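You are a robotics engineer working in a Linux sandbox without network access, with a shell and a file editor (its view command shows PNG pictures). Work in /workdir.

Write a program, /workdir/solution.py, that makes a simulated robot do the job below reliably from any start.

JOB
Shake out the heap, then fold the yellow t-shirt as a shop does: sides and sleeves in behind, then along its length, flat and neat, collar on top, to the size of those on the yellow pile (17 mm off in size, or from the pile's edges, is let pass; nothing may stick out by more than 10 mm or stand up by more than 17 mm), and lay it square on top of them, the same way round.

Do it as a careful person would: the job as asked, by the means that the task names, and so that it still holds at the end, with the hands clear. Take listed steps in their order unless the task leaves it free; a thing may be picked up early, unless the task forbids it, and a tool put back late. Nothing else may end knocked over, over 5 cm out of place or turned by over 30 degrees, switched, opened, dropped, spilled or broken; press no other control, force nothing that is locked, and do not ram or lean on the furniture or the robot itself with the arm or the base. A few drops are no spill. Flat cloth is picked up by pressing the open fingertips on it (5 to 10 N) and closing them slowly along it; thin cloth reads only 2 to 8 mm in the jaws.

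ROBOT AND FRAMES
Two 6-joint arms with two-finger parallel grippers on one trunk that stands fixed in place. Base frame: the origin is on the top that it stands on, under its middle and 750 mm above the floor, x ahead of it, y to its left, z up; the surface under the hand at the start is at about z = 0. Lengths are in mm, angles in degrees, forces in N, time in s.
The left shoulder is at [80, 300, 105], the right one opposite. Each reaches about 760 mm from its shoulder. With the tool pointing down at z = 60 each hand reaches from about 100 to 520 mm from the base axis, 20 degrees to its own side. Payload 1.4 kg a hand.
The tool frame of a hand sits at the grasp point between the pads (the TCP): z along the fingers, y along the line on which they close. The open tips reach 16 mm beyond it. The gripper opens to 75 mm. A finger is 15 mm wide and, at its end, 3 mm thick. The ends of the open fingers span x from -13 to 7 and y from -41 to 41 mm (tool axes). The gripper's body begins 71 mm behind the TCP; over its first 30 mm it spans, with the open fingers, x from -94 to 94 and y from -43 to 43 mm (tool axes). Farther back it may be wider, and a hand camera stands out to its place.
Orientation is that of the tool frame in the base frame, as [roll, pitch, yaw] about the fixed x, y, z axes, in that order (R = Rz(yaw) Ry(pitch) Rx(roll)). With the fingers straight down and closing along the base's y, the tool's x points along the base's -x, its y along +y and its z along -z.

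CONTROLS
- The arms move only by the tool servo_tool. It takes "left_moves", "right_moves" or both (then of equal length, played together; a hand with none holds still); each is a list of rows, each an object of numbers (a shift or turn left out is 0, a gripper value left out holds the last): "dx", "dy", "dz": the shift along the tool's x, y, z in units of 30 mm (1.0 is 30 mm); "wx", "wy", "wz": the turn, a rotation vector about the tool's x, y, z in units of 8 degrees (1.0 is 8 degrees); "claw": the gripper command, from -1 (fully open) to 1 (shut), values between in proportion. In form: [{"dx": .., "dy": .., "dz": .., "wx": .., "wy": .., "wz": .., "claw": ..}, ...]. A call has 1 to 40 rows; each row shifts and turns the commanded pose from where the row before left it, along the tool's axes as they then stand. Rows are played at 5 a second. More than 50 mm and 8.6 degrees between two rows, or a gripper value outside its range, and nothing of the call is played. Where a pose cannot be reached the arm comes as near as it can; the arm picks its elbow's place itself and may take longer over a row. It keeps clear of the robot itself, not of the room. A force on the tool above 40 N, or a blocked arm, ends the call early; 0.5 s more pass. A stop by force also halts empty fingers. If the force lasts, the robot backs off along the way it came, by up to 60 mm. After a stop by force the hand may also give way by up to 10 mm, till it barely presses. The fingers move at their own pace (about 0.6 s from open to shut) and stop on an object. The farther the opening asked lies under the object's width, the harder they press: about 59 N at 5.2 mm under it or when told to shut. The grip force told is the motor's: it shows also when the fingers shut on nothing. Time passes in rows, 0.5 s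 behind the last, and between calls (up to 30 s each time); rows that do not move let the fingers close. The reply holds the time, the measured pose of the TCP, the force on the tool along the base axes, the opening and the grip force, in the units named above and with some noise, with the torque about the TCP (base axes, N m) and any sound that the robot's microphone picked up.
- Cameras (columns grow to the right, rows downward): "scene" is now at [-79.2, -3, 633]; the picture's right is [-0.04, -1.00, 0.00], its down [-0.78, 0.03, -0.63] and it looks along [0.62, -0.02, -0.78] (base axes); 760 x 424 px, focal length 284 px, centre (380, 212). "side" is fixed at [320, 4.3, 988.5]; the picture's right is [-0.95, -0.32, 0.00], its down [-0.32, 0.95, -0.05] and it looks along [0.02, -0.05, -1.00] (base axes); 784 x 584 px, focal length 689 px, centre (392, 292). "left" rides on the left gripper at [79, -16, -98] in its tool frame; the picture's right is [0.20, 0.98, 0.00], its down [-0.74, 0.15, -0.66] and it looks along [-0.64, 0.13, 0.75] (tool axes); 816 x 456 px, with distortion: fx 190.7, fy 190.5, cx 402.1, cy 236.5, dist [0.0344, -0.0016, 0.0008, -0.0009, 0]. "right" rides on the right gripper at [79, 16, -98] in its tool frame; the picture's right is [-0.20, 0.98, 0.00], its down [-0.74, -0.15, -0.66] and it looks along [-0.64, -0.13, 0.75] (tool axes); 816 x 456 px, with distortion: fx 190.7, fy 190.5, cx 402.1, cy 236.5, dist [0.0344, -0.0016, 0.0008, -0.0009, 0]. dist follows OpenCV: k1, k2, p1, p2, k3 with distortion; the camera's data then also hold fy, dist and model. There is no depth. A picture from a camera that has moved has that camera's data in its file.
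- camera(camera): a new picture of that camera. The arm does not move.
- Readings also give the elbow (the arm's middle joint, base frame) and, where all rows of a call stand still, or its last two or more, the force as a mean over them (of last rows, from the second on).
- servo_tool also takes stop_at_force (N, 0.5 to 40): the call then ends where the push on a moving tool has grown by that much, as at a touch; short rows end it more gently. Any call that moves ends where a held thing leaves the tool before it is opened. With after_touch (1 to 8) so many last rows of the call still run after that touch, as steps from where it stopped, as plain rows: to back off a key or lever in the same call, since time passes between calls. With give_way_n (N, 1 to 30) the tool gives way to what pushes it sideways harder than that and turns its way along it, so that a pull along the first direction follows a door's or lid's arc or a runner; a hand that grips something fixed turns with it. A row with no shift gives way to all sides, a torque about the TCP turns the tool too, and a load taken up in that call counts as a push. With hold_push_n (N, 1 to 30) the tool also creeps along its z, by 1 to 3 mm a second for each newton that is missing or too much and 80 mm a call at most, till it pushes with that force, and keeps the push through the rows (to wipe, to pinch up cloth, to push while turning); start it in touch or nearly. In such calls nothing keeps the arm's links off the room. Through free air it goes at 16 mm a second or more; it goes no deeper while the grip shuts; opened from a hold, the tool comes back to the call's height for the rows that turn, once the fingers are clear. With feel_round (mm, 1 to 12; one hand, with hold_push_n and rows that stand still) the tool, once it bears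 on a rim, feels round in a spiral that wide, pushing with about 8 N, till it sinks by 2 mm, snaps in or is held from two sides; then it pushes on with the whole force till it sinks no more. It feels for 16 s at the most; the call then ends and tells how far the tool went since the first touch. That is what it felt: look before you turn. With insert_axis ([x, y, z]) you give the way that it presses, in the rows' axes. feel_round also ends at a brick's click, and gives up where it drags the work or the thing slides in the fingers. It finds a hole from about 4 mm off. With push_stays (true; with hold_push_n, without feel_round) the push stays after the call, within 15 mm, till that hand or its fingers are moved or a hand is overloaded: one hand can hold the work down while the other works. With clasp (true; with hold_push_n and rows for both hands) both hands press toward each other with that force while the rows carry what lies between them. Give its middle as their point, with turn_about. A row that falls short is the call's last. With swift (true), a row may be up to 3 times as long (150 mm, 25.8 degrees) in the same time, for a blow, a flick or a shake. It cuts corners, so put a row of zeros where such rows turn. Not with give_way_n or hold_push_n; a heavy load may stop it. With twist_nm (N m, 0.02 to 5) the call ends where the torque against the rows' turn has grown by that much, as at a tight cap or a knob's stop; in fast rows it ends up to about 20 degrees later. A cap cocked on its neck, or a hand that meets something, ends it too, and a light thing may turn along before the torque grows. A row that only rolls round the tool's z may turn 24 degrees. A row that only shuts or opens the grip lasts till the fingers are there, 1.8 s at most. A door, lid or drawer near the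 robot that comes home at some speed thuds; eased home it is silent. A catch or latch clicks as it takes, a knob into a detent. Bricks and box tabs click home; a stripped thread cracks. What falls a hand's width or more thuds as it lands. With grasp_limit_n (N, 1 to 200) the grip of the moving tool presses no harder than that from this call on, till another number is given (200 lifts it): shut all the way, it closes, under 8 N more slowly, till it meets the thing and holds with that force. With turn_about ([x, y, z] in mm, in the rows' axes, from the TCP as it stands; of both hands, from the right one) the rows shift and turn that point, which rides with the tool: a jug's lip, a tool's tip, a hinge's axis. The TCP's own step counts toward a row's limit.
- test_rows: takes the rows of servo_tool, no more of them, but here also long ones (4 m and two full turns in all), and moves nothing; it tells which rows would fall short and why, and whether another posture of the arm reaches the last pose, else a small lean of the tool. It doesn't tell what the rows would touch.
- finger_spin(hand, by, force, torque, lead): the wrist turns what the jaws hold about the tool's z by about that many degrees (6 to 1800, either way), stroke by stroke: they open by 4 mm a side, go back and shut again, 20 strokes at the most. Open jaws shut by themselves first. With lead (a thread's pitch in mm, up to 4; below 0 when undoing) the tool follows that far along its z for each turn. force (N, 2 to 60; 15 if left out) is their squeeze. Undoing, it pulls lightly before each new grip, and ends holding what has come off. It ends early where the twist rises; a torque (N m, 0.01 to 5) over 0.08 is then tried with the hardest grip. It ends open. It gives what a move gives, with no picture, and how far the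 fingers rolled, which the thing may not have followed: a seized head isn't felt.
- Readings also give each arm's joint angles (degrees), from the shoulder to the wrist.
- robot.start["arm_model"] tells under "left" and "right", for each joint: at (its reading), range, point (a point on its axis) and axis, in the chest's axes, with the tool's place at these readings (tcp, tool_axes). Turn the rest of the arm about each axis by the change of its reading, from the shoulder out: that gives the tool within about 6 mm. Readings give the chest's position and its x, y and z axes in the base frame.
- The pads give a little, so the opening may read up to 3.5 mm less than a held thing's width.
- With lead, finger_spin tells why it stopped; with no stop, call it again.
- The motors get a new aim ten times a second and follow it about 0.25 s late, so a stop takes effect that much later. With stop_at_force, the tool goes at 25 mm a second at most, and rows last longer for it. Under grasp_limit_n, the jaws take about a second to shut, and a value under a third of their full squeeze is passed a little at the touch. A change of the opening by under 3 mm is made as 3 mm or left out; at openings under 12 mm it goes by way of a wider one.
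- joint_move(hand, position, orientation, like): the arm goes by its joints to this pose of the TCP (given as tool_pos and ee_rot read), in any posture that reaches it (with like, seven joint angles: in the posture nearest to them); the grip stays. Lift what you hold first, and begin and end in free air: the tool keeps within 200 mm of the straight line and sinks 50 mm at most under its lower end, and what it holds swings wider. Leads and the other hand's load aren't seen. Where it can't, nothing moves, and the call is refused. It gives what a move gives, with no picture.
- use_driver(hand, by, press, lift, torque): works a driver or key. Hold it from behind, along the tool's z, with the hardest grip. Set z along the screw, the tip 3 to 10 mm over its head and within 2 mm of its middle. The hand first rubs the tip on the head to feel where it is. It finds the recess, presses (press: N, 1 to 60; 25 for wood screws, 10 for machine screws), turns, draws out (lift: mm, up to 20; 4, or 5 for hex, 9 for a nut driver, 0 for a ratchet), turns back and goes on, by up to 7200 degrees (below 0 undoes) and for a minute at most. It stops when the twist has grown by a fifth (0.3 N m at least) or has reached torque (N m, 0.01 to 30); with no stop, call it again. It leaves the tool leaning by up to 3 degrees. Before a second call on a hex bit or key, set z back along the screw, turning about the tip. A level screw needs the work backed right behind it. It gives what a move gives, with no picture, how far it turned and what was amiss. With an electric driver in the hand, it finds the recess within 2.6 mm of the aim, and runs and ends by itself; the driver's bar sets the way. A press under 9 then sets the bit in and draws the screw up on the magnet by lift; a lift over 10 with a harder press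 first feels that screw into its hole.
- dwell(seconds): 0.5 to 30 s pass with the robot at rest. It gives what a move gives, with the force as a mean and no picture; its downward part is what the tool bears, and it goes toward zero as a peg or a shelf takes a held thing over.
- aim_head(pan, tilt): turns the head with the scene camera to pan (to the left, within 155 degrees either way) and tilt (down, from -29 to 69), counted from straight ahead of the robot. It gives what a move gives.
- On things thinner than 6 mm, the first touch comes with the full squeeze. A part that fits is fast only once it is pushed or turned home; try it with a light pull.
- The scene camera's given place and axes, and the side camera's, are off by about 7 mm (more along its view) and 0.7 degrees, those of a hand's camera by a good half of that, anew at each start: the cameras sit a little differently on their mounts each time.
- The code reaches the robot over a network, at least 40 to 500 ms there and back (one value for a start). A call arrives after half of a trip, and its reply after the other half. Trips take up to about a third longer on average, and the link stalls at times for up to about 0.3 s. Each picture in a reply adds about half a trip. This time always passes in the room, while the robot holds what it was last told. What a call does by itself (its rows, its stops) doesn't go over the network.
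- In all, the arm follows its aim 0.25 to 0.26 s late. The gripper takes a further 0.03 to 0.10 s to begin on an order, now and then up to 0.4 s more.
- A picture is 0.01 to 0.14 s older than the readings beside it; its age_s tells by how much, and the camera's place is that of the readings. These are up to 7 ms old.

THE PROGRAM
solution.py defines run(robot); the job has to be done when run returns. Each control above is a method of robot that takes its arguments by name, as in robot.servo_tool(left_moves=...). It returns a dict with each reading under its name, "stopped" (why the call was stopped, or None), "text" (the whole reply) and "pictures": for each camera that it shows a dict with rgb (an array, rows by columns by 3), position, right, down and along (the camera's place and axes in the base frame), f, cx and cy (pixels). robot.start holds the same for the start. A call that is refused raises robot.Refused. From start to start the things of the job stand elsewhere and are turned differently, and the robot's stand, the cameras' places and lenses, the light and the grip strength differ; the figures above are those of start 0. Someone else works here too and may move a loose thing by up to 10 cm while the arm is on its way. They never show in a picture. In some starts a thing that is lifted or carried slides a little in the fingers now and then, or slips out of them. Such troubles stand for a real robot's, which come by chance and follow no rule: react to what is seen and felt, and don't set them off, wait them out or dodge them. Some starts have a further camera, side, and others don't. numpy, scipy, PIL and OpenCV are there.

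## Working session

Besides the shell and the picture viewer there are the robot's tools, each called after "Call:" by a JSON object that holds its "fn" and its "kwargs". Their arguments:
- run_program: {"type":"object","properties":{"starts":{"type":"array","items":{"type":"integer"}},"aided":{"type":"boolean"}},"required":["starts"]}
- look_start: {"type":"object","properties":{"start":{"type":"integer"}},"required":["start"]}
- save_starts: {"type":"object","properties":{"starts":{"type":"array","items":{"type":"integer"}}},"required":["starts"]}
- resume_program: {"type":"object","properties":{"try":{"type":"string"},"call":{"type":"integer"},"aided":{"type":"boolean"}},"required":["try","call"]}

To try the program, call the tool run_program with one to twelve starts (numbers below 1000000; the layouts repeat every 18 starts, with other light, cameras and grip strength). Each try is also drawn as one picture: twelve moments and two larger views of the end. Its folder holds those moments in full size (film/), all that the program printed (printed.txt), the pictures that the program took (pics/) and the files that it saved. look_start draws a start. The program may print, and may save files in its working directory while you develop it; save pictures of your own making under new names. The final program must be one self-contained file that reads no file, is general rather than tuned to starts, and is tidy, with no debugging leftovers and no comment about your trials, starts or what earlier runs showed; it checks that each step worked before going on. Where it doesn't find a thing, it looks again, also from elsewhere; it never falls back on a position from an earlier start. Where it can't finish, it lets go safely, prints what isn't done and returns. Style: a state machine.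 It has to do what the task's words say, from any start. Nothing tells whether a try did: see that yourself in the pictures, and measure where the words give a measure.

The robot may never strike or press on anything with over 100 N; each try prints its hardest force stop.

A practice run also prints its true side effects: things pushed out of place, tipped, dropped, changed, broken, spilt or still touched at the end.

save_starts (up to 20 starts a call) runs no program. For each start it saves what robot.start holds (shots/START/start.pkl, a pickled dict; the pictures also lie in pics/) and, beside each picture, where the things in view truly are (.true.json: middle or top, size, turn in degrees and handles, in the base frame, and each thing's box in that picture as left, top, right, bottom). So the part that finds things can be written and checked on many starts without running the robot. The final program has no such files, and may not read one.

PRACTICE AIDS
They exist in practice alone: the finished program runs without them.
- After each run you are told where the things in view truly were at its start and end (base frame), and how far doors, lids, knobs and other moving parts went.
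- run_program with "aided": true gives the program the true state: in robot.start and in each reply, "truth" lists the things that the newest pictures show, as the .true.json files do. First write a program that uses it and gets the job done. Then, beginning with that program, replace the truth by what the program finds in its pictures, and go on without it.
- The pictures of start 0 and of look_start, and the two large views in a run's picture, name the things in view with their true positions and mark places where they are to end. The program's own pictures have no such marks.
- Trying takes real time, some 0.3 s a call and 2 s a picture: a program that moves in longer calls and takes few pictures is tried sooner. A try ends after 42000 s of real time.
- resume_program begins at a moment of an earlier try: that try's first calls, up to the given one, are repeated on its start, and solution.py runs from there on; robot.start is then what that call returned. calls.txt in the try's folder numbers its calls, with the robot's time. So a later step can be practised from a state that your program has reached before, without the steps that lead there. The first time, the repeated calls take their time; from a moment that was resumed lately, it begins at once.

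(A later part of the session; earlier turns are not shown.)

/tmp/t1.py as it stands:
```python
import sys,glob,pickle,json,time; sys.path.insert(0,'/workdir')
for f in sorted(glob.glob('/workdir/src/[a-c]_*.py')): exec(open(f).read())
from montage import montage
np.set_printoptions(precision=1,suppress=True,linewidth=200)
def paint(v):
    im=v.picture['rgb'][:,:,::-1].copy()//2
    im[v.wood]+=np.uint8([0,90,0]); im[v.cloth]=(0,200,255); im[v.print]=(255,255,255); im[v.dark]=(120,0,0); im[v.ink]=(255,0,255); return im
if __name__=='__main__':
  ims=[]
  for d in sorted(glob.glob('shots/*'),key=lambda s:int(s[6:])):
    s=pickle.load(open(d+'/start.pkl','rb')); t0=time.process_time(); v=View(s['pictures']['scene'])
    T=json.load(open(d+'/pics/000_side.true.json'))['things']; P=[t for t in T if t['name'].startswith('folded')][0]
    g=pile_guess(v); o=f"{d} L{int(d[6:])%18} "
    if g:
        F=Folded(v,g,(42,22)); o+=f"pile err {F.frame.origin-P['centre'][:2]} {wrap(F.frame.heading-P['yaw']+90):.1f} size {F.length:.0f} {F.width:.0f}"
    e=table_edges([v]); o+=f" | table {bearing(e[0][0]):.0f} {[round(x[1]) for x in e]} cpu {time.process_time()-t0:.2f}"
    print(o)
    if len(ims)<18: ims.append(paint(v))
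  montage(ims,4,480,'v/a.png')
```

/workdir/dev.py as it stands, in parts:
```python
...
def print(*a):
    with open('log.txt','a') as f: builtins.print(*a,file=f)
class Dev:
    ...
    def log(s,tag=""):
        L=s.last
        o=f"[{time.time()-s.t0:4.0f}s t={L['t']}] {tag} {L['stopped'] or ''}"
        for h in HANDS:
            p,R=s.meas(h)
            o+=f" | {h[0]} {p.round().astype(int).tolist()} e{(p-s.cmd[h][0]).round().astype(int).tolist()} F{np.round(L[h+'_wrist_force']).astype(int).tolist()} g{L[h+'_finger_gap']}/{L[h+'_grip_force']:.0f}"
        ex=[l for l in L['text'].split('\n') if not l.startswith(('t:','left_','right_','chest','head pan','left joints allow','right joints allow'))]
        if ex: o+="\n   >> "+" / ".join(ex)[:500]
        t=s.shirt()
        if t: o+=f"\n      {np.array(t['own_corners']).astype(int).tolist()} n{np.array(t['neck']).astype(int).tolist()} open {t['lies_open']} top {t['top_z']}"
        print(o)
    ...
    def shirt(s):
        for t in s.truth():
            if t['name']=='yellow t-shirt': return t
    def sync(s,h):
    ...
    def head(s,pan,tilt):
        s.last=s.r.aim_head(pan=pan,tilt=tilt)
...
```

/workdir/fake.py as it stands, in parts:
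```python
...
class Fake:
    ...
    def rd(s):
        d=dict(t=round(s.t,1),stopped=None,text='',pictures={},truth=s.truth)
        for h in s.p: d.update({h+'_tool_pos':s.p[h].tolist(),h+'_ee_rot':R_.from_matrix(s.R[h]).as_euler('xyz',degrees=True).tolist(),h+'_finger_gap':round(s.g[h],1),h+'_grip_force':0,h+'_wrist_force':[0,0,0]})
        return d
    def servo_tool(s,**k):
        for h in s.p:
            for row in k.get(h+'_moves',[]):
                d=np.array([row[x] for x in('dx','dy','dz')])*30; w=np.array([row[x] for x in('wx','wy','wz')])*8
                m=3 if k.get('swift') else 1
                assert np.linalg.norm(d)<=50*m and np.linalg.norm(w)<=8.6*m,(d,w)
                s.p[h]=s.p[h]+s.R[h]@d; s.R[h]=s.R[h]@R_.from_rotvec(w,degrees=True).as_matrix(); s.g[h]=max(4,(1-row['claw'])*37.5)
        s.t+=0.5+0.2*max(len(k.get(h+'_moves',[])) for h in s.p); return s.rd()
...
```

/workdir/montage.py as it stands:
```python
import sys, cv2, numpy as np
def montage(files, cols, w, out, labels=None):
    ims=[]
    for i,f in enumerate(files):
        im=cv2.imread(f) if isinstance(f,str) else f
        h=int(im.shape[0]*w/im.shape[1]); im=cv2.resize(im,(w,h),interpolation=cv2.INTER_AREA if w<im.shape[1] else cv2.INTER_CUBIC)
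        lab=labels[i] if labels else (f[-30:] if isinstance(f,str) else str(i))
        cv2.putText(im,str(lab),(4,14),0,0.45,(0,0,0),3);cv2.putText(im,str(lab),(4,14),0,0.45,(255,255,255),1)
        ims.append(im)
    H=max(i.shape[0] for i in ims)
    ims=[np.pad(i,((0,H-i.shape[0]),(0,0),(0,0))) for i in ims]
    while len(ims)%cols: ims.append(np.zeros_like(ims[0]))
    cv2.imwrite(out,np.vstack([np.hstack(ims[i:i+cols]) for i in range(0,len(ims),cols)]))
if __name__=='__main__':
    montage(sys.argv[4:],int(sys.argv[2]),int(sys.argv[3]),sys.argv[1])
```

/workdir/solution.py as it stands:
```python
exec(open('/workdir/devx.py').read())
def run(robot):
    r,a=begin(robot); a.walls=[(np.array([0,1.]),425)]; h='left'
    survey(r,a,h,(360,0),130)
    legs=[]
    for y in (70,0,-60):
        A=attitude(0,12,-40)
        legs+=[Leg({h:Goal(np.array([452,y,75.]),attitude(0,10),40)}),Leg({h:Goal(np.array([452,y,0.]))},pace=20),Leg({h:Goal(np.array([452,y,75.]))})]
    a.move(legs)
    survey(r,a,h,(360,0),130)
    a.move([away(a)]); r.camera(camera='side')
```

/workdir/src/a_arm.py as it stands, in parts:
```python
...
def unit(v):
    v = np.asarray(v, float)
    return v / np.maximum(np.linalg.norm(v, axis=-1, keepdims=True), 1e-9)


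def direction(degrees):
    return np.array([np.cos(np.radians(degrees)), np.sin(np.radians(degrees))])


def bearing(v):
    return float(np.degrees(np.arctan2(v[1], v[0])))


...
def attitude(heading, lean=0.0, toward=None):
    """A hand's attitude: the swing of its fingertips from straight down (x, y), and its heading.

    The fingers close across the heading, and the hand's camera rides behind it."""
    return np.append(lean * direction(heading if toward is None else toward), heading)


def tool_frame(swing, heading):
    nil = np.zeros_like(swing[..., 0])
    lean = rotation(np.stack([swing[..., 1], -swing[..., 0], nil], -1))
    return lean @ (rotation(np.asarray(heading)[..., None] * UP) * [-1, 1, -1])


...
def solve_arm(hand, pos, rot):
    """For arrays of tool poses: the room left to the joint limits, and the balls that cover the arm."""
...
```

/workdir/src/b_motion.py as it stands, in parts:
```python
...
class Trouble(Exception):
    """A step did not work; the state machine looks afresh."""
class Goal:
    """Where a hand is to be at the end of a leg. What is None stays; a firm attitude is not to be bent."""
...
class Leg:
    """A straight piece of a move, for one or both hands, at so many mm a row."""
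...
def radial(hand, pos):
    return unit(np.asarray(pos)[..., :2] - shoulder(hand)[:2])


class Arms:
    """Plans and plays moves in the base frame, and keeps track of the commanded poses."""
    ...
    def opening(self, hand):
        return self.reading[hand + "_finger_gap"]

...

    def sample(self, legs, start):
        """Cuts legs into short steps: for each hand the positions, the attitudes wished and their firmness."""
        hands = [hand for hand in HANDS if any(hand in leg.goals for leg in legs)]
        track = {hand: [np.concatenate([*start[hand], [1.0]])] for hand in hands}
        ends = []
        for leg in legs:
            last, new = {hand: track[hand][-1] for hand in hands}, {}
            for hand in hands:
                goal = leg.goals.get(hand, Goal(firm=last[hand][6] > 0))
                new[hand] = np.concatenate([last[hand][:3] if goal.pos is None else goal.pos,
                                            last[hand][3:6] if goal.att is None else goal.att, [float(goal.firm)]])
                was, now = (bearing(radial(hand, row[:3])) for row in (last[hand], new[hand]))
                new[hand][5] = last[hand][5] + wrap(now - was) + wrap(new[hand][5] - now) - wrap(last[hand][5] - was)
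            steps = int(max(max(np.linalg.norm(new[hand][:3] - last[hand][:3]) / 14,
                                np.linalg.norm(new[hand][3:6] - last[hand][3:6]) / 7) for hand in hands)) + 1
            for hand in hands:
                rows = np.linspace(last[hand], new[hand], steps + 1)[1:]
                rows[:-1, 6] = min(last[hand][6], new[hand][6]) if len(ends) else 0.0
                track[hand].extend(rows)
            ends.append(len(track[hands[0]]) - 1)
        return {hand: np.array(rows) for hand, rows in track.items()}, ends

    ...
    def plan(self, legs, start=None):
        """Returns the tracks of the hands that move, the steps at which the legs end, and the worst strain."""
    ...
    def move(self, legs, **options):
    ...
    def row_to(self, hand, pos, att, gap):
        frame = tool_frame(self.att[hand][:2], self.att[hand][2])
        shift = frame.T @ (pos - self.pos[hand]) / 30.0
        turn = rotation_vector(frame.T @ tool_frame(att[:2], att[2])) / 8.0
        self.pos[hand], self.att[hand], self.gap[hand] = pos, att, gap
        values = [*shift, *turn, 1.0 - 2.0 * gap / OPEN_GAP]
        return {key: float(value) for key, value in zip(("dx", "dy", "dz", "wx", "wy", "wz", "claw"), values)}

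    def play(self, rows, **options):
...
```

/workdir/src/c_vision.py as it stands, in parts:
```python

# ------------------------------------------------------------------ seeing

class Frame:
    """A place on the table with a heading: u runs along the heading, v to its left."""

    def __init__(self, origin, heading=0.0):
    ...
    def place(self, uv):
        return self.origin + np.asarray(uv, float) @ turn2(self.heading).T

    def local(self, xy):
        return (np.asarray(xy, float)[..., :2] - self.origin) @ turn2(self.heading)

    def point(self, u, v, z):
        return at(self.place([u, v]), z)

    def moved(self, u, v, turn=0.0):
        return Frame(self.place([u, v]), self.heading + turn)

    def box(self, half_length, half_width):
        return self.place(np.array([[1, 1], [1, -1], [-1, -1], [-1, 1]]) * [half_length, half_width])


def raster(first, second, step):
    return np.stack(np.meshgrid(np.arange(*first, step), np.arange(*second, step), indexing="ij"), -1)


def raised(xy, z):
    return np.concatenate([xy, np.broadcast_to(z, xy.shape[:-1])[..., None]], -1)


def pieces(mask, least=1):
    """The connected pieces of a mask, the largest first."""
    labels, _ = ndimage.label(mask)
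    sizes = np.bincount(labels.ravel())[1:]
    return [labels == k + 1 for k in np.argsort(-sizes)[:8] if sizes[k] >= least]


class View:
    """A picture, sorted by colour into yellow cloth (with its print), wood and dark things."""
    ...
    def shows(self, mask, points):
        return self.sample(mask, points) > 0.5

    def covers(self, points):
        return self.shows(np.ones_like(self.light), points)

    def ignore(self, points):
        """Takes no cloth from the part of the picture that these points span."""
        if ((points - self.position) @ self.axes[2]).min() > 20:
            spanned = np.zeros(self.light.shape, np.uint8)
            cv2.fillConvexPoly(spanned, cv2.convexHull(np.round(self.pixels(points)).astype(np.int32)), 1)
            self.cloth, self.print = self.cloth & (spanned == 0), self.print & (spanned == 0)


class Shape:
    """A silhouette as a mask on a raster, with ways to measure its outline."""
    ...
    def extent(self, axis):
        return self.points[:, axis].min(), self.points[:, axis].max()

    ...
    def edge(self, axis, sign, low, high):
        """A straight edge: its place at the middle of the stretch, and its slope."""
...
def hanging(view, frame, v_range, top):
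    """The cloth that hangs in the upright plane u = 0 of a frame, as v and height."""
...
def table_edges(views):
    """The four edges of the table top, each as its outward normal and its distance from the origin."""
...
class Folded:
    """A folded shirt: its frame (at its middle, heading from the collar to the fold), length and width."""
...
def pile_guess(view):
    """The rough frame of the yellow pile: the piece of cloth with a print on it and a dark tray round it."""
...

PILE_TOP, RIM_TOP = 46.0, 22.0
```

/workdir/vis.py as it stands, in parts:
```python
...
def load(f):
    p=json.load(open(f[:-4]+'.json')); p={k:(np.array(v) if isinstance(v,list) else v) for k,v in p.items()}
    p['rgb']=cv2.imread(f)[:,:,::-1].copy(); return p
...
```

View /workdir/v/a.png

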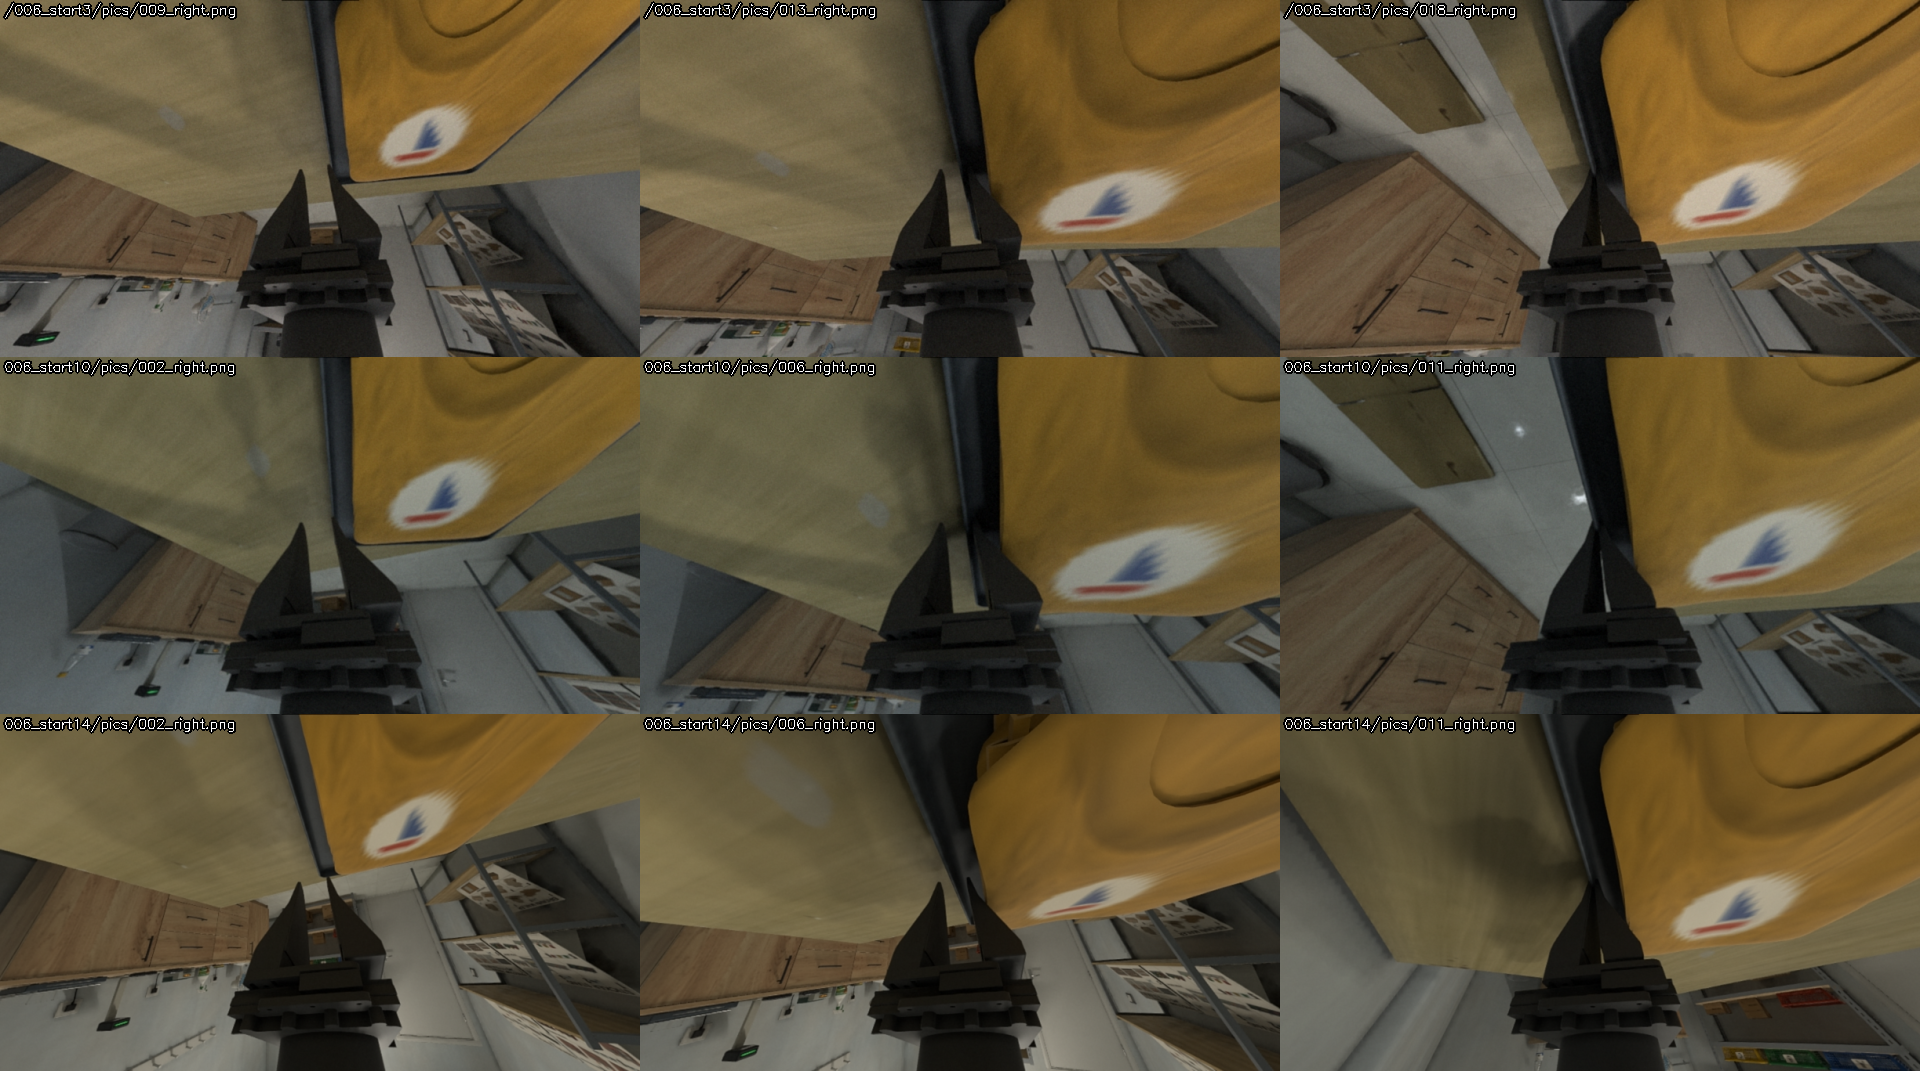

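```bash
cd /workdir && python3 - <<'E'
s=open('src/b_motion.py').read()
s=s.replace('''    def sample(self, legs, start):''','''    def goal(self, hand, pos, heading=None, lean=0.0, gap=None, firm=False):
        """A goal with the least forward lean, from the given one on, that leaves the arm clear."""
        heading = bearing(radial(hand, pos)) if heading is None else heading
        leans = np.arange(lean, 125, 2.5)
        strain = self.strain(hand, pos, tool_frame(leans[:, None] * direction(heading), np.full(len(leans), heading)))
        return Goal(pos, attitude(heading, leans[np.argmin(strain + 1e-4 * leans)]), gap, firm)

    def sample(self, legs, start):''')
open('src/b_motion.py','w').write(s)
E
cat > /tmp/t5.py <<'E'
exec(open('/tmp/t1.py').read().split("if __name__")[0])
from fake import Fake
a=Arms(Fake()); a.walls=[(np.array([0,1.]),410),(np.array([-1,0.]),190)]
def M(F,u,z,half,hd,lean,**k): return Leg({h:Goal(F.point(u,SIDE[h]*half,z),attitude(F.heading-SIDE[h]*hd,lean)) for h in HANDS},**k)
W=Frame((0,0))
res=[]
for x in (340,365,390,415):
  for y in (-220,):
    for hd in (-30,-20,-10,0,10):
        F=Frame((x,y),hd)
        legs=[M(W,420,170,78,85,40),M(W,400,310,78,85,50),M(F,-115,320,78,85,50),M(F,-125,285,78,85,45),M(F,-85,245,78,85,40),M(F,55,106,78,90,30),M(F,75,81,78,90,28)]
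        st={h:(W.point(350,SIDE[h]*78,50),attitude(-SIDE[h]*90,28)) for h in HANDS}
        tr,ends,w=a.plan(legs,st); t0,_=a.sample(legs,st)
        print(x,y,hd,'strain %.2f'%w,' '.join(h[0]+str([np.round(tr[h][e,3:6]-t0[h][e,3:6]).astype(int).tolist() for e in (ends[3],ends[-1])]) for h in HANDS))
E
python3 /tmp/t5.py
```

```text
340 -220 -30 strain 1.25 l[[5, -9, 0], [15, -20, -8]] r[[9, 5, 24], [5, 0, 0]]
340 -220 -20 strain 5.36 l[[4, -9, 0], [12, -16, 0]] r[[6, 2, -16], [5, 0, 0]]
340 -220 -10 strain 6.70 l[[2, -5, 0], [9, -12, 0]] r[[16, 3, -48], [5, 0, 0]]
340 -220 0 strain 11.75 l[[2, -5, 0], [6, -8, 0]] r[[109, 1, 14], [10, 0, 0]]
340 -220 10 strain 8.24 l[[1, -5, 0], [3, -4, 0]] r[[108, -12, 6], [10, 0, 0]]
365 -220 -30 strain 0.06 l[[8, -13, 0], [19, -23, -8]] r[[9, 4, 0], [5, 0, 0]]
365 -220 -20 strain 3.36 l[[5, -9, 0], [16, -19, 0]] r[[25, 8, -10], [5, 0, 0]]
365 -220 -10 strain 8.21 l[[2, -5, 0], [13, -15, 0]] r[[82, 12, 40], [5, 0, 0]]
365 -220 0 strain 5.63 l[[2, -5, 0], [10, -11, 0]] r[[94, 1, 4], [10, 0, 0]]
365 -220 10 strain 0.43 l[[2, -5, 0], [6, -8, 0]] r[[93, -9, -46], [10, 0, 0]]
390 -220 -30 strain 0.00 l[[8, -12, 0], [23, -26, 0]] r[[5, 2, 0], [0, 0, 0]]
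390 -220 -20 strain 0.00 l[[5, -9, 0], [20, -22, 0]] r[[23, 6, 0], [5, 0, 0]]
390 -220 -10 strain 0.00 l[[5, -9, 0], [17, -18, 0]] r[[48, 6, 0], [5, 0, 0]]
390 -220 0 strain 0.05 l[[2, -5, 0], [10, -11, 0]] r[[55, 1, -4], [5, 0, 0]]
390 -220 10 strain 0.05 l[[2, -5, 0], [7, -7, 0]] r[[59, -5, -8], [10, 0, 0]]
415 -220 -30 strain 0.00 l[[12, -16, 0], [27, -29, 0]] r[[4, 1, 0], [0, 0, 0]]
415 -220 -20 strain 0.00 l[[8, -13, 0], [24, -25, 0]] r[[16, 4, 0], [5, 0, 0]]
415 -220 -10 strain 0.18 l[[5, -9, 0], [17, -18, -8]] r[[34, 4, 0], [5, 0, 0]]
415 -220 0 strain 0.00 l[[5, -9, 0], [14, -14, 0]] r[[44, 0, 0], [5, 0, 0]]
415 -220 10 strain 0.00 l[[4, -9, 0], [10, -11, 0]] r[[50, -4, -8], [10, 0, 0]]
```

```bash
cd /workdir && cat > /tmp/t6.py <<'E'
exec(open('/tmp/t1.py').read().split("if __name__")[0])
from vis import load
for s in (2,6,7,8,9,13,16,20,24,25,26):
    fs=sorted(glob.glob(f'runs/005_start{s}/pics/*.png')); o=f'{s:2d}'
    for k,x,top in ((4,330,500),(7,300,540),(11,400,420),(15,420,440)):
        v=View(load(fs[k]))
        try:
            S=hanging(v,Frame((x,0)),(-235,235),top); o+=f" | A{S.area/1000:.0f} depth {top-S.extent(1)[0]:.0f} lowv {S.tip((0,-1))[0]:.0f} pr {S.print_area:.0f} {np.round(S.marks.mean(0)) if S.print_area else ''}"
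        except Trouble as e: o+=' | none'
    print(o)
for f,x,top in (('012_start26/pics/044_scene',400,400),('013_start26/pics/063_scene',400,490),('019_start26/pics/107_scene',240,290)):
    S=hanging(View(load(f'runs/{f}.png')),Frame((x,0)),(-235,235),top); print(f"A{S.area/1000:.0f} depth {top-S.extent(1)[0]:.0f} pr {S.print_area:.0f} {np.round(S.marks.mean(0)) if S.print_area else ''}")
# which pose of the right arm hides least of the tray
from fake import Fake
a=Arms(Fake()); cam=np.array([-79,0,633.])
trays=[(364,-349,20),(323,-427,-7),(309,-396,-19),(293,-480,4),(320,-451,23),(298,-325,24),(286,-258,-17),(293,-220,9),(514,-193,36),(310,-385,0),(395,-220,0)]
for P in [(330,-330,230),(270,-330,400),(300,-400,400),(260,-450,380),(250,-520,300),(220,-540,260),(300,-300,450)]:
    g=a.goal('right',np.array(P,float),None,30); b=solve_arm('right',g.pos,tool_frame(g.att[:2],g.att[2]))[1]; o=[]
    for t in trays:
        pts=raised(Frame(t,t[2]).place(raster((-115,116),(-95,96),10)),40.).reshape(-1,3); d=unit(pts-cam)
        rel=b-cam; dist=np.linalg.norm(rel[None]-(d@rel.T)[...,None]*d[:,None],axis=-1); o.append(int(100*(dist<BALL_RADII).any(1).mean()))
    print(P,g.att,b[-3],o)
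E
python3 /tmp/t6.py
```

```text
 2 | A30 depth 408 lowv 62 pr 0  | A34 depth 385 lowv 23 pr 0  | A33 depth 199 lowv 125 pr 0  | none
 6 | A36 depth 417 lowv 50 pr 0  | A31 depth 475 lowv 29 pr 0  | A71 depth 283 lowv 44 pr 6012 [127. 332.] | A15 depth 342 lowv 212 pr 0 
 7 | A22 depth 255 lowv -25 pr 0  | A45 depth 457 lowv 5 pr 0  | A40 depth 220 lowv 128 pr 0  | none
 8 | A29 depth 348 lowv 32 pr 0  | A34 depth 430 lowv 26 pr 0  | A83 depth 280 lowv -97 pr 5616 [ 23. 309.] | A27 depth 477 lowv 218 pr 0 
 9 | none | A40 depth 424 lowv -7 pr 0  | A29 depth 412 lowv -169 pr 0  | none
13 | A28 depth 357 lowv -4 pr 0  | A32 depth 433 lowv -82 pr 0  | A75 depth 283 lowv -112 pr 5418 [ 16. 320.] | A36 depth 468 lowv 221 pr 0 
16 | none | A17 depth 241 lowv -28 pr 0  | A23 depth 169 lowv -73 pr 0  | none
20 | A30 depth 366 lowv 50 pr 0  | A30 depth 430 lowv 8 pr 0  | A94 depth 310 lowv -103 pr 6084 [ 38. 304.] | A23 depth 480 lowv 224 pr 0 
24 | A33 depth 417 lowv 17 pr 0  | A13 depth 256 lowv 8 pr 0  | A33 depth 199 lowv 188 pr 0  | none
25 | A21 depth 234 lowv -16 pr 0  | A19 depth 394 lowv -40 pr 0  | A91 depth 307 lowv -82 pr 6390 [ 62. 287.] | A27 depth 432 lowv 209 pr 0 
26 | A22 depth 330 lowv 26 pr 0  | A28 depth 406 lowv 32 pr 0  | A81 depth 304 lowv -103 pr 6282 [ 45. 309.] | A28 depth 414 lowv 197 pr 0 
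A85 depth 296 pr 0 
A108 depth 374 pr 5418 [  0. 237.]
A37 depth 273 pr 9108 [ -0. 196.]
(330, -330, 230) [29.8 -3.3 -6.3] [  17.8 -295.3  361.5] [0, 2, 2, 12, 3, 0, 0, 0, 0, 1, 0]
(270, -330, 400) [56.9 -8.1 -8.1] [ -28.  -287.4  345.5] [0, 0, 0, 0, 0, 0, 0, 0, 0, 0, 0]
(300, -400, 400) [ 50.8 -21.2 -22.6] [  17.4 -282.2  360.6] [0, 1, 0, 13, 2, 0, 0, 0, 0, 0, 0]
(260, -450, 380) [ 42.  -31.5 -36.9] [  11.3 -263.5  356.3] [0, 3, 1, 17, 5, 0, 0, 0, 0, 1, 0]
(250, -520, 300) [ 22.9 -26.5 -49.2] [  53.3 -292.3  367.3] [0, 5, 2, 28, 14, 0, 0, 0, 0, 1, 0]
(220, -540, 260) [ 16.6 -25.  -56.3] [  52.4 -288.7  366.8] [0, 6, 2, 30, 15, 0, 0, 0, 0, 2, 0]
(300, -300, 450) [65.  0.  0.] [   5.  -300.   358.1] [0, 0, 0, 3, 0, 0, 0, 0, 0, 0, 0]
```

```bash
cd /workdir && python3 - <<'E'
s=open('src/c_vision.py').read()
s=s.replace('''

PILE_TOP, RIM_TOP = 46.0, 22.0
''','')
s=s.replace('''# ------------------------------------------------------------------ seeing
''','''# ------------------------------------------------------------------ seeing

PILE_TOP, RIM_TOP, TRAY_MARGIN = 46.0, 22.0, 25.0

''')
if not s.endswith('\n'): s+='\n'
open('src/c_vision.py','w').write(s)
E
cat > src/d_skills.py <<'E'


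# ------------------------------------------------------------------ skills

PRESSED, RIM_LEAN = 1.0, 16.0


class Spot:
    """A place to pinch, as the head's camera sees it, with the hand's attitude and opening."""

    def __init__(self, xy, att, gap):
        self.xy, self.att, self.gap = np.asarray(xy, float), att, gap


class Skills:
    """Looking, pinching, shaking, laying down and sliding the tray."""

    def __init__(self, robot):
        self.robot, self.arms = robot, Arms(robot)
        self.head = None
        self.work = Frame((0, 0))
        self.edges = []
        self.pile = self.pile_size = None
        self.offset = {hand: np.zeros(2) for hand in HANDS}

    # Looking

    def picture(self, camera):
        return View(self.robot.camera(camera=camera)["pictures"][camera])

    def look(self, pan, tilt):
        if self.head != (round(pan), tilt):
            self.head = (round(pan), tilt)
            self.arms.reading = self.robot.aim_head(pan=self.head[0], tilt=tilt)
        return self.picture("scene")

    def look_at_shirt(self, tilt=57):
        view = self.look(bearing(self.work.place([400, 0])), tilt)
        corners = self.pile.box(*self.pile_size / 2 + 12)
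        view.ignore(np.concatenate([raised(corners, 0.0), raised(corners, PILE_TOP)]))
        return view

    def look_at_hanging(self, hands):
        middle = np.mean([self.arms.tcp(hand) for hand in hands], 0)
        return hanging(self.look_at_shirt(45), Frame(middle, self.work.heading), (-240.0, 240.0), middle[2])

    def room_on_table(self, xy):
        return min(offset - np.max(np.asarray(xy) @ normal) for normal, offset in self.edges)

    def behind_fingers(self, hand, view, points):
        frame, tcp = self.arms.frame(hand), self.arms.tcp(hand)
        eye, rays = (view.position - tcp) @ frame, (points - view.position) @ frame
        crossing = eye + rays * ((7.0 - eye[0]) / np.minimum(rays[..., 0], -1e-3))[..., None]
        out, back = abs(crossing[..., 1]) - self.arms.opening(hand) / 2, TIP - crossing[..., 2]
        return (back > -7) & (out < 9 + 0.8 * back) & ((out > -7 - 0.1 * back) | (back > 50))

    def match(self, hand, scene, xy, z):
        """Matches the cloth round a place in the hand's picture to the head's, and keeps the offset between them."""
        view, step, reach = self.picture(hand), 1.5, 22
        wide = raster(*[(-(40 + reach) * step, (40.5 + reach) * step)] * 2, step)
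        near, shifts = wide[reach:-reach, reach:-reach], wide[40:-40, 40:-40]
        points = raised(xy + self.offset[hand] + near, z)
        weight = np.exp(-(near ** 2).sum(-1) / (2 * 33.0 ** 2))
        weight *= view.covers(points) & ~self.behind_fingers(hand, view, points)
        seen = (2 * view.sample(view.cloth, points) - 1) * weight / max(weight.sum(), 1.0)
        expected = 2 * scene.sample(scene.cloth, raised(xy + wide, z)) - 1
        score = cv2.matchTemplate(expected.astype(np.float32), seen.astype(np.float32), cv2.TM_CCORR)
        best = np.unravel_index(np.argmax(score - 0.05 * (shifts ** 2).sum(-1) / 20.0 ** 2), score.shape)
        if score[best] < 0.6 or abs(shifts[best]).max() > (reach - 1) * step:
            raise Trouble("the cloth is no longer where it was seen")
        self.offset[hand] = self.offset[hand] - shifts[best]

    # Handling cloth

    def rest(self, hands=HANDS, high=False):
        return {hand: self.arms.goal(hand, np.array([270, SIDE[hand] * 320, 400.0] if high and hand == "right" else
                                                    [330, SIDE[hand] * 320, 230.0]), lean=30) for hand in hands}

    def shifted(self, hands, by, gap=None):
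        return {hand: Goal(self.arms.pos[hand] + by, gap=gap) for hand in hands}

    def abreast(self, u, half, z, lean):
        return Leg({hand: self.arms.goal(hand, self.work.point(u, SIDE[hand] * half, z), lean=lean) for hand in HANDS})

    def over(self, spots, z, gap=None, **pace):
        return Leg({hand: Goal(at(spot.xy + self.offset[hand], z), spot.att, spot.gap if gap is None else gap, True)
                    for hand, spot in spots.items()}, **pace)

    def sight(self, spots, scene, hover, level):
        """Brings the hands over their spots and has their cameras check them."""
        self.arms.move([Leg({hand: Goal(at(spot.xy + self.offset[hand], hover + 45), spot.att, spot.gap)
                             for hand, spot in spots.items()}), self.over(spots, hover)])
        for hand, spot in spots.items():
            self.match(hand, scene, spot.xy, level)

    def pinch(self, spots, scene, hover=48.0, level=4.0):
        self.sight(spots, scene, hover, level)
        self.arms.move([self.over(spots, hover - 18, pace=22), self.over(spots, PRESSED, pace=15),
                        self.over(spots, PRESSED, gap=0.0, rows=2)])
        self.check_grip(spots)

    def check_grip(self, hands):
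        if min(self.arms.opening(hand) for hand in hands) < 0.7:
            raise Trouble("the fingers hold no cloth")

    def release(self, hands, gap=30.0, rise=65.0):
        return [Leg({hand: Goal(gap=gap) for hand in hands}), Leg(self.shifted(hands, rise * UP))]

    def shake(self, hands, stroke=100.0, times=2):
        arms = self.arms
        tops = {hand: arms.pos[hand].copy() for hand in hands}
        arms.play({hand: [arms.row_to(hand, tops[hand] - drop * UP, arms.att[hand], 0.0)
                          for drop in (stroke, 0.0) * times] for hand in hands}, swift=True)
        self.check_grip(hands)

    def tauten(self, limit, step=16.0):
        """Parts the hands till the cloth between them pulls; returns half of its span."""
        def half(place):
            return (self.work.local(place("left"))[1] - self.work.local(place("right"))[1]) / 2

        def part(by):
            way = at(direction(self.work.heading + 90), 0.0)
            self.arms.move([Leg({hand: Goal(self.arms.pos[hand] + SIDE[hand] * by * way) for hand in HANDS})])

        while half(self.arms.pos.get) - half(self.arms.tcp) < 7 and half(self.arms.pos.get) < limit:
            part(step)
        strain = half(self.arms.pos.get) - half(self.arms.tcp)
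        if strain > 13:
            part(7 - strain)
        self.check_grip(HANDS)
        return half(self.arms.tcp)

    def let_go(self):
        """Lowers what is held to the middle of the table, opens the hands and withdraws them."""
        arms = self.arms
        aloft = [hand for hand in HANDS if arms.gap[hand] == 0 and arms.opening(hand) > 0.7 and arms.pos[hand][2] > 110]
        idle = [hand for hand in HANDS if hand not in aloft]
        steps = [lambda: self.release(idle) + [Leg(self.rest(idle))]] * bool(idle)
        if aloft:
            spread = 130.0 * (len(aloft) - 1)
            steps.append(lambda: [Leg({hand: arms.goal(hand, self.work.point(330, SIDE[hand] * spread, 150), lean=20)
                                       for hand in aloft})])
            steps.append(lambda: self.release(aloft) + [Leg(self.rest(aloft))])
        for legs in steps:
            try:
                arms.move(legs(), grasp_limit_n=200)
            except Trouble:
                arms.move([Leg({hand: Goal(gap=40.0) for hand in idle or aloft})])

    # The tray

    def find_pile(self):
        """Finds the bare pile: where it was last, or else anywhere on the table."""
        self.arms.move([Leg(self.rest(high=True))])
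        pans = [] if self.pile is None else [bearing(self.pile.origin + [80, 0])]
        for pan in pans + [-35, 0, 35, -70, 70]:
            view = self.look(pan, 54)
            guess = pile_guess(view)
            if guess is not None and view.covers(raised(guess.box(150, 125), RIM_TOP)).all():
                found = Folded(view, guess, (PILE_TOP - 6, RIM_TOP))
                self.pile = found.frame
                return view, found
        raise Trouble("the yellow pile is not seen")

    def rim_goal(self, pile, z, out=0.0, gap=None):
        place = pile.point(0, -self.pile_size[1] / 2 - TRAY_MARGIN - out, z)
        return {"right": Goal(place, attitude(pile.heading, RIM_LEAN, pile.heading + 90), gap, z < 70)}

    def slide_tray(self, target):
        """Takes the tray by the middle of its right rim and slides it till the pile is at the target."""
        arms, pile = self.arms, Frame(self.pile.origin + self.offset["right"], self.pile.heading)
        arms.move([Leg(self.rim_goal(pile, 150, 10, 22.0)), Leg(self.rim_goal(pile, 66, 6))])
        view = self.picture("right")
        rim = pile.moved(0, -self.pile_size[1] / 2 - TRAY_MARGIN)
        grid = raster((-70.0, -5.0), (-45.0, 45.0), 1.0)
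        tray = pieces(view.shows(view.dark, raised(rim.place(grid), RIM_TOP)), 300)
        if not tray:
            raise Trouble("the tray's rim is not where it was seen")
        across, _ = Shape(tray[0], grid).edge(1, -1, -70, -5)
        if across < -40:
            raise Trouble("the tray's rim is not where it was seen")
        pile = pile.moved(0, across + 2)
        target = Frame(target.origin + pile.origin - self.pile.origin, target.heading)
        arms.move([Leg(self.rim_goal(pile, 50, 3)), Leg(self.rim_goal(pile, 25, 3), pace=9)])
        if arms.tcp("right")[2] > 33:
            raise Trouble("a finger came down on the tray's rim")
        arms.move([Leg(self.rim_goal(pile, 25, 0, 0.0), rows=2)], grasp_limit_n=25)
        self.check_grip(["right"])
        arms.move([Leg(self.rim_goal(target, 26), pace=18)])
        arms.move([Leg(self.rim_goal(target, 26, 2, 16.0)), Leg(self.rim_goal(target, 60, 10), pace=20),
                   Leg(self.rim_goal(target, 150, 20))], grasp_limit_n=200)
        self.pile = Frame(target.origin - pile.origin + self.pile.origin, target.heading)
E
cat > devx.py <<'E'
import time, os, builtins, glob, pickle, traceback
for _f in sorted(glob.glob('/workdir/src/[a-z]_*.py')): exec(compile(open(_f).read(),_f,'exec'))
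np.set_printoptions(precision=1, suppress=True, linewidth=200)
def log(*a):
    with open('log.txt','a') as f: builtins.print(*a,file=f)
def variant(): return int(os.getcwd().split('start')[-1].split('_')[0])
def I(v): return np.round(v).astype(int).tolist()
class Spy:
    """logs every call of the robot"""
    def __init__(s,robot): s._r=robot; s.start=robot.start; s.Refused=robot.Refused; s.t0=time.time(); s.truth=robot.start.get('truth'); s.tag=''; s.arms=None; s.n=0; s.cpu=0; s.t=0
    def thing(s,name):
        for t in s.truth or []:
            if t['name']==name: return t
    def shirt(s): return s.thing('yellow t-shirt')
    def __getattr__(s,name):
        f=getattr(s._r,name)
        def g(**k):
            cpu=time.process_time()-s.cpu; r=f(**k); s.n+=1; s.cpu=time.process_time(); s.t=r.get('t',s.t)
            if r.get('truth'): s.truth=r['truth']
            o=f" #{s.n} [{time.time()-s.t0:.0f}s t={r.get('t','')}] {'' if name=='servo_tool' else name} {k.get('camera','')}{s.tag} {r['stopped'] or ''}"; s.tag=''
            if name=='servo_tool':
                for h in HANDS:
                    if h+'_moves' in k:
                        p=np.array(r[h+'_tool_pos']); o+=f" | {h[0]}{len(k[h+'_moves'])} {I(p)}"+(f" e{I(p-s.arms.pos[h])} a{I(s.arms.att[h])}" if s.arms else '')+f" F{I(r[h+'_wrist_force'])} g{r[h+'_finger_gap']}/{r[h+'_grip_force']:.0f}"
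                ex=[l for l in r['text'].split('\n') if not l.startswith(('t:','left_','right_','chest','head pan','left joints allow','right joints allow'))]
                if ex: o+="\n   >> "+" / ".join(ex)[:400]
            t=s.shirt()
            if t and name=='camera' and k['camera'] in ('scene','side'): o+=f" {I(t['own_corners'])} n{I(t['neck'])} open {t['lies_open']} top {t['top_z']}"
            log(o.replace(', ',',')); return r
        return g
def slot(n):
    """a distinct number for each of the runs started together"""
    for i in range(n):
        try:
            os.close(os.open(f'/workdir/slots/{i}',os.O_CREAT|os.O_EXCL)); return i
        except FileExistsError: pass
    return 0
E
cat > solution.py <<'E'
exec(open('/workdir/devx.py').read())
def run(robot):
    r=Spy(robot); j=Skills(r); r.arms=j.arms
    def truth(tag):
        T=r.thing('stock tray'); P=r.thing('folded yellow t-shirt')
        if T and P: log(f"= {tag} tray {T['centre'][:2]} {T['yaw']-90} pile {P['centre'][:2]} {P['yaw']-90} tilt {T['tilt']} | seen {I(j.pile.origin)} {j.pile.heading:.1f} size {F.length:.0f} {F.width:.0f}")
    j.edges=table_edges([j.look(p,52) for p in (45,0,-45)]); log('= edges',[(round(bearing(n)),round(o)) for n,o in j.edges])
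    j.arms.walls=[e for e in j.edges if e[0][0]<0.5]
    try:
        v,F=j.find_pile(); truth('home'); home=j.pile; j.pile_size=np.array([222,180.])
        for name,t in (('park',Frame((310,-390))),('place',Frame((395,-220))),('back',home)):
            if name=='place' and r.shirt()['centre'][1]<15: t=Frame((395,-330))
            j.slide_tray(t); v,F=j.find_pile(); truth(name)
    except Trouble as e: log('= TROUBLE',e); j.let_go()
E
python3 - <<'E'
import sys; sys.argv=['x']
exec(open('/workdir/devx.py').read())
from fake import Fake
j=Skills(Fake((396,297,113),(398,-297,119),75)); j.pile_size=np.array([222,180.]); j.arms.walls=[(np.array([0,1.]),405),(np.array([-1,0.]),190),(np.array([0,-1.]),600)]
print(j.arms.plan([Leg(j.rest(high=True))])[2]); j.arms.move([Leg(j.rest(high=True))])
j.arms.walls.pop()
for t in [(364,-349,20),(323,-427,-7),(309,-396,-19),(293,-480,4),(320,-451,23),(298,-325,24),(286,-258,-17),(293,-220,9),(514,-193,36),(310,-385,0),(395,-220,0),(323,4,-5),(352,-28,-20),(318,-201,-25)]:
    F=Frame(t,t[2]); legs=[Leg(j.rim_goal(F,150,10,22)),Leg(j.rim_goal(F,66,6)),Leg(j.rim_goal(F,25)),Leg(j.rim_goal(Frame((310,-390)),25))]
    tr,e,w=j.arms.plan(legs); print(t,round(w,2),tr['right'][e[2],3:6]-legs[2].goals['right'].att)
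E
```

```text
0.0
(364, -349, 20) 0.26 [0. 0. 0.]
(323, -427, -7) 0.13 [0. 0. 0.]
(309, -396, -19) 0.0 [0. 0. 0.]
(293, -480, 4) 0.61 [0. 0. 0.]
(320, -451, 23) 1.14 [ 3.8 -3.2 -0. ]
(298, -325, 24) 0.0 [0. 0. 0.]
(286, -258, -17) 0.0 [0. 0. 0.]
(293, -220, 9) 0.0 [ 0.  0. -0.]
(514, -193, 36) 2.0 [20.   0.5  0. ]
(310, -385, 0) 0.0 [ 0.  0. -0.]
(395, -220, 0) 0.0 [ 0.  0. -0.]
(323, 4, -5) 0.0 [ 0.  0. -0.]
(352, -28, -20) 0.0 [0. 0. 0.]
(318, -201, -25) 0.0 [ 0.  0. -0.]
```

```bash
cd /workdir && python3 - <<'E'
s=open('src/b_motion.py').read()
a=s.index('    def goal(self'); b=s.index('    def sample(')
s=s[:a]+'''    def goal(self, hand, pos, heading=None, lean=0.0, gap=None, aside=0.0):
        """A goal with the least forward lean, from the given one on, that leaves the arm clear."""
        heading = bearing(radial(hand, pos)) if heading is None else heading
        leans = np.arange(lean, 125, 2.5)
        swings = leans[:, None] * direction(heading) + aside * direction(heading + 90)
        strain = self.strain(hand, pos, tool_frame(swings, np.full(len(leans), heading)))
        return Goal(pos, np.append(swings[np.argmin(strain + 1e-4 * leans)], heading), gap)

'''+s[b:]
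open('src/b_motion.py','w').write(s)
s=open('src/d_skills.py').read()
s=s.replace('''        return {"right": Goal(place, attitude(pile.heading, RIM_LEAN, pile.heading + 90), gap, z < 70)}
''','''        att = self.arms.goal("right", at(place, max(z, 70)), pile.heading, aside=RIM_LEAN).att
        return {"right": Goal(place, att, gap, z < 70)}
''')
open('src/d_skills.py','w').write(s)
E
python3 - <<'E'
import sys; sys.argv=['x']
exec(open('/workdir/devx.py').read())
from fake import Fake
j=Skills(Fake((396,297,113),(398,-297,119),75)); j.pile_size=np.array([222,180.]); j.arms.walls=[(np.array([0,1.]),405),(np.array([-1,0.]),190),(np.array([0,-1.]),600)]
j.arms.move([Leg(j.rest(high=True))])
j.arms.walls.pop()
for t in [(364,-349,20),(323,-427,-7),(309,-396,-19),(293,-480,4),(320,-451,23),(298,-325,24),(286,-258,-17),(293,-220,9),(514,-193,36),(310,-385,0),(395,-220,0),(323,4,-5),(352,-28,-20),(318,-201,-25)]:
    F=Frame(t,t[2]); legs=[Leg(j.rim_goal(F,150,10,22)),Leg(j.rim_goal(F,66,6)),Leg(j.rim_goal(F,25)),Leg(j.rim_goal(Frame((310,-390)),25))]
    tr,e,w=j.arms.plan(legs); print(t,round(w,2),tr['right'][e[2],3:6],tr['right'][e[2],3:6]-legs[2].goals['right'].att)
E
```

```text
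(364, -349, 20) 0.0 [ 3.9 18.5 20. ] [0. 0. 0.]
(323, -427, -7) 0.0 [ 4.4 15.6 -7. ] [0. 0. 0.]
(309, -396, -19) 0.0 [  5.2  15.1 -19. ] [0. 0. 0.]
(293, -480, 4) 0.0 [13.8 17.   4. ] [0. 0. 0.]
(320, -451, 23) 0.0 [21.4 26.5 23. ] [ 0.  0. -0.]
(298, -325, 24) 0.0 [-6.5 14.6 24. ] [0. 0. 0.]
(286, -258, -17) 0.0 [  4.7  15.3 -17. ] [0. 0. 0.]
(293, -220, 9) 0.0 [-2.5 15.8  9. ] [ 0.  0. -0.]
(514, -193, 36) 0.0 [18.9 33.5 36. ] [0. 0. 0.]
(310, -385, 0) 0.0 [ 0. 16. -0.] [ 0.  0. -0.]
(395, -220, 0) 0.0 [ 0. 16. -0.] [ 0.  0. -0.]
(323, 4, -5) 0.0 [ 1.4 15.9 -5. ] [ 0.  0. -0.]
(352, -28, -20) 0.0 [  5.5  15.  -20. ] [0. 0. 0.]
(318, -201, -25) 0.0 [  6.8  14.5 -25. ] [ 0.  0. -0.]
```

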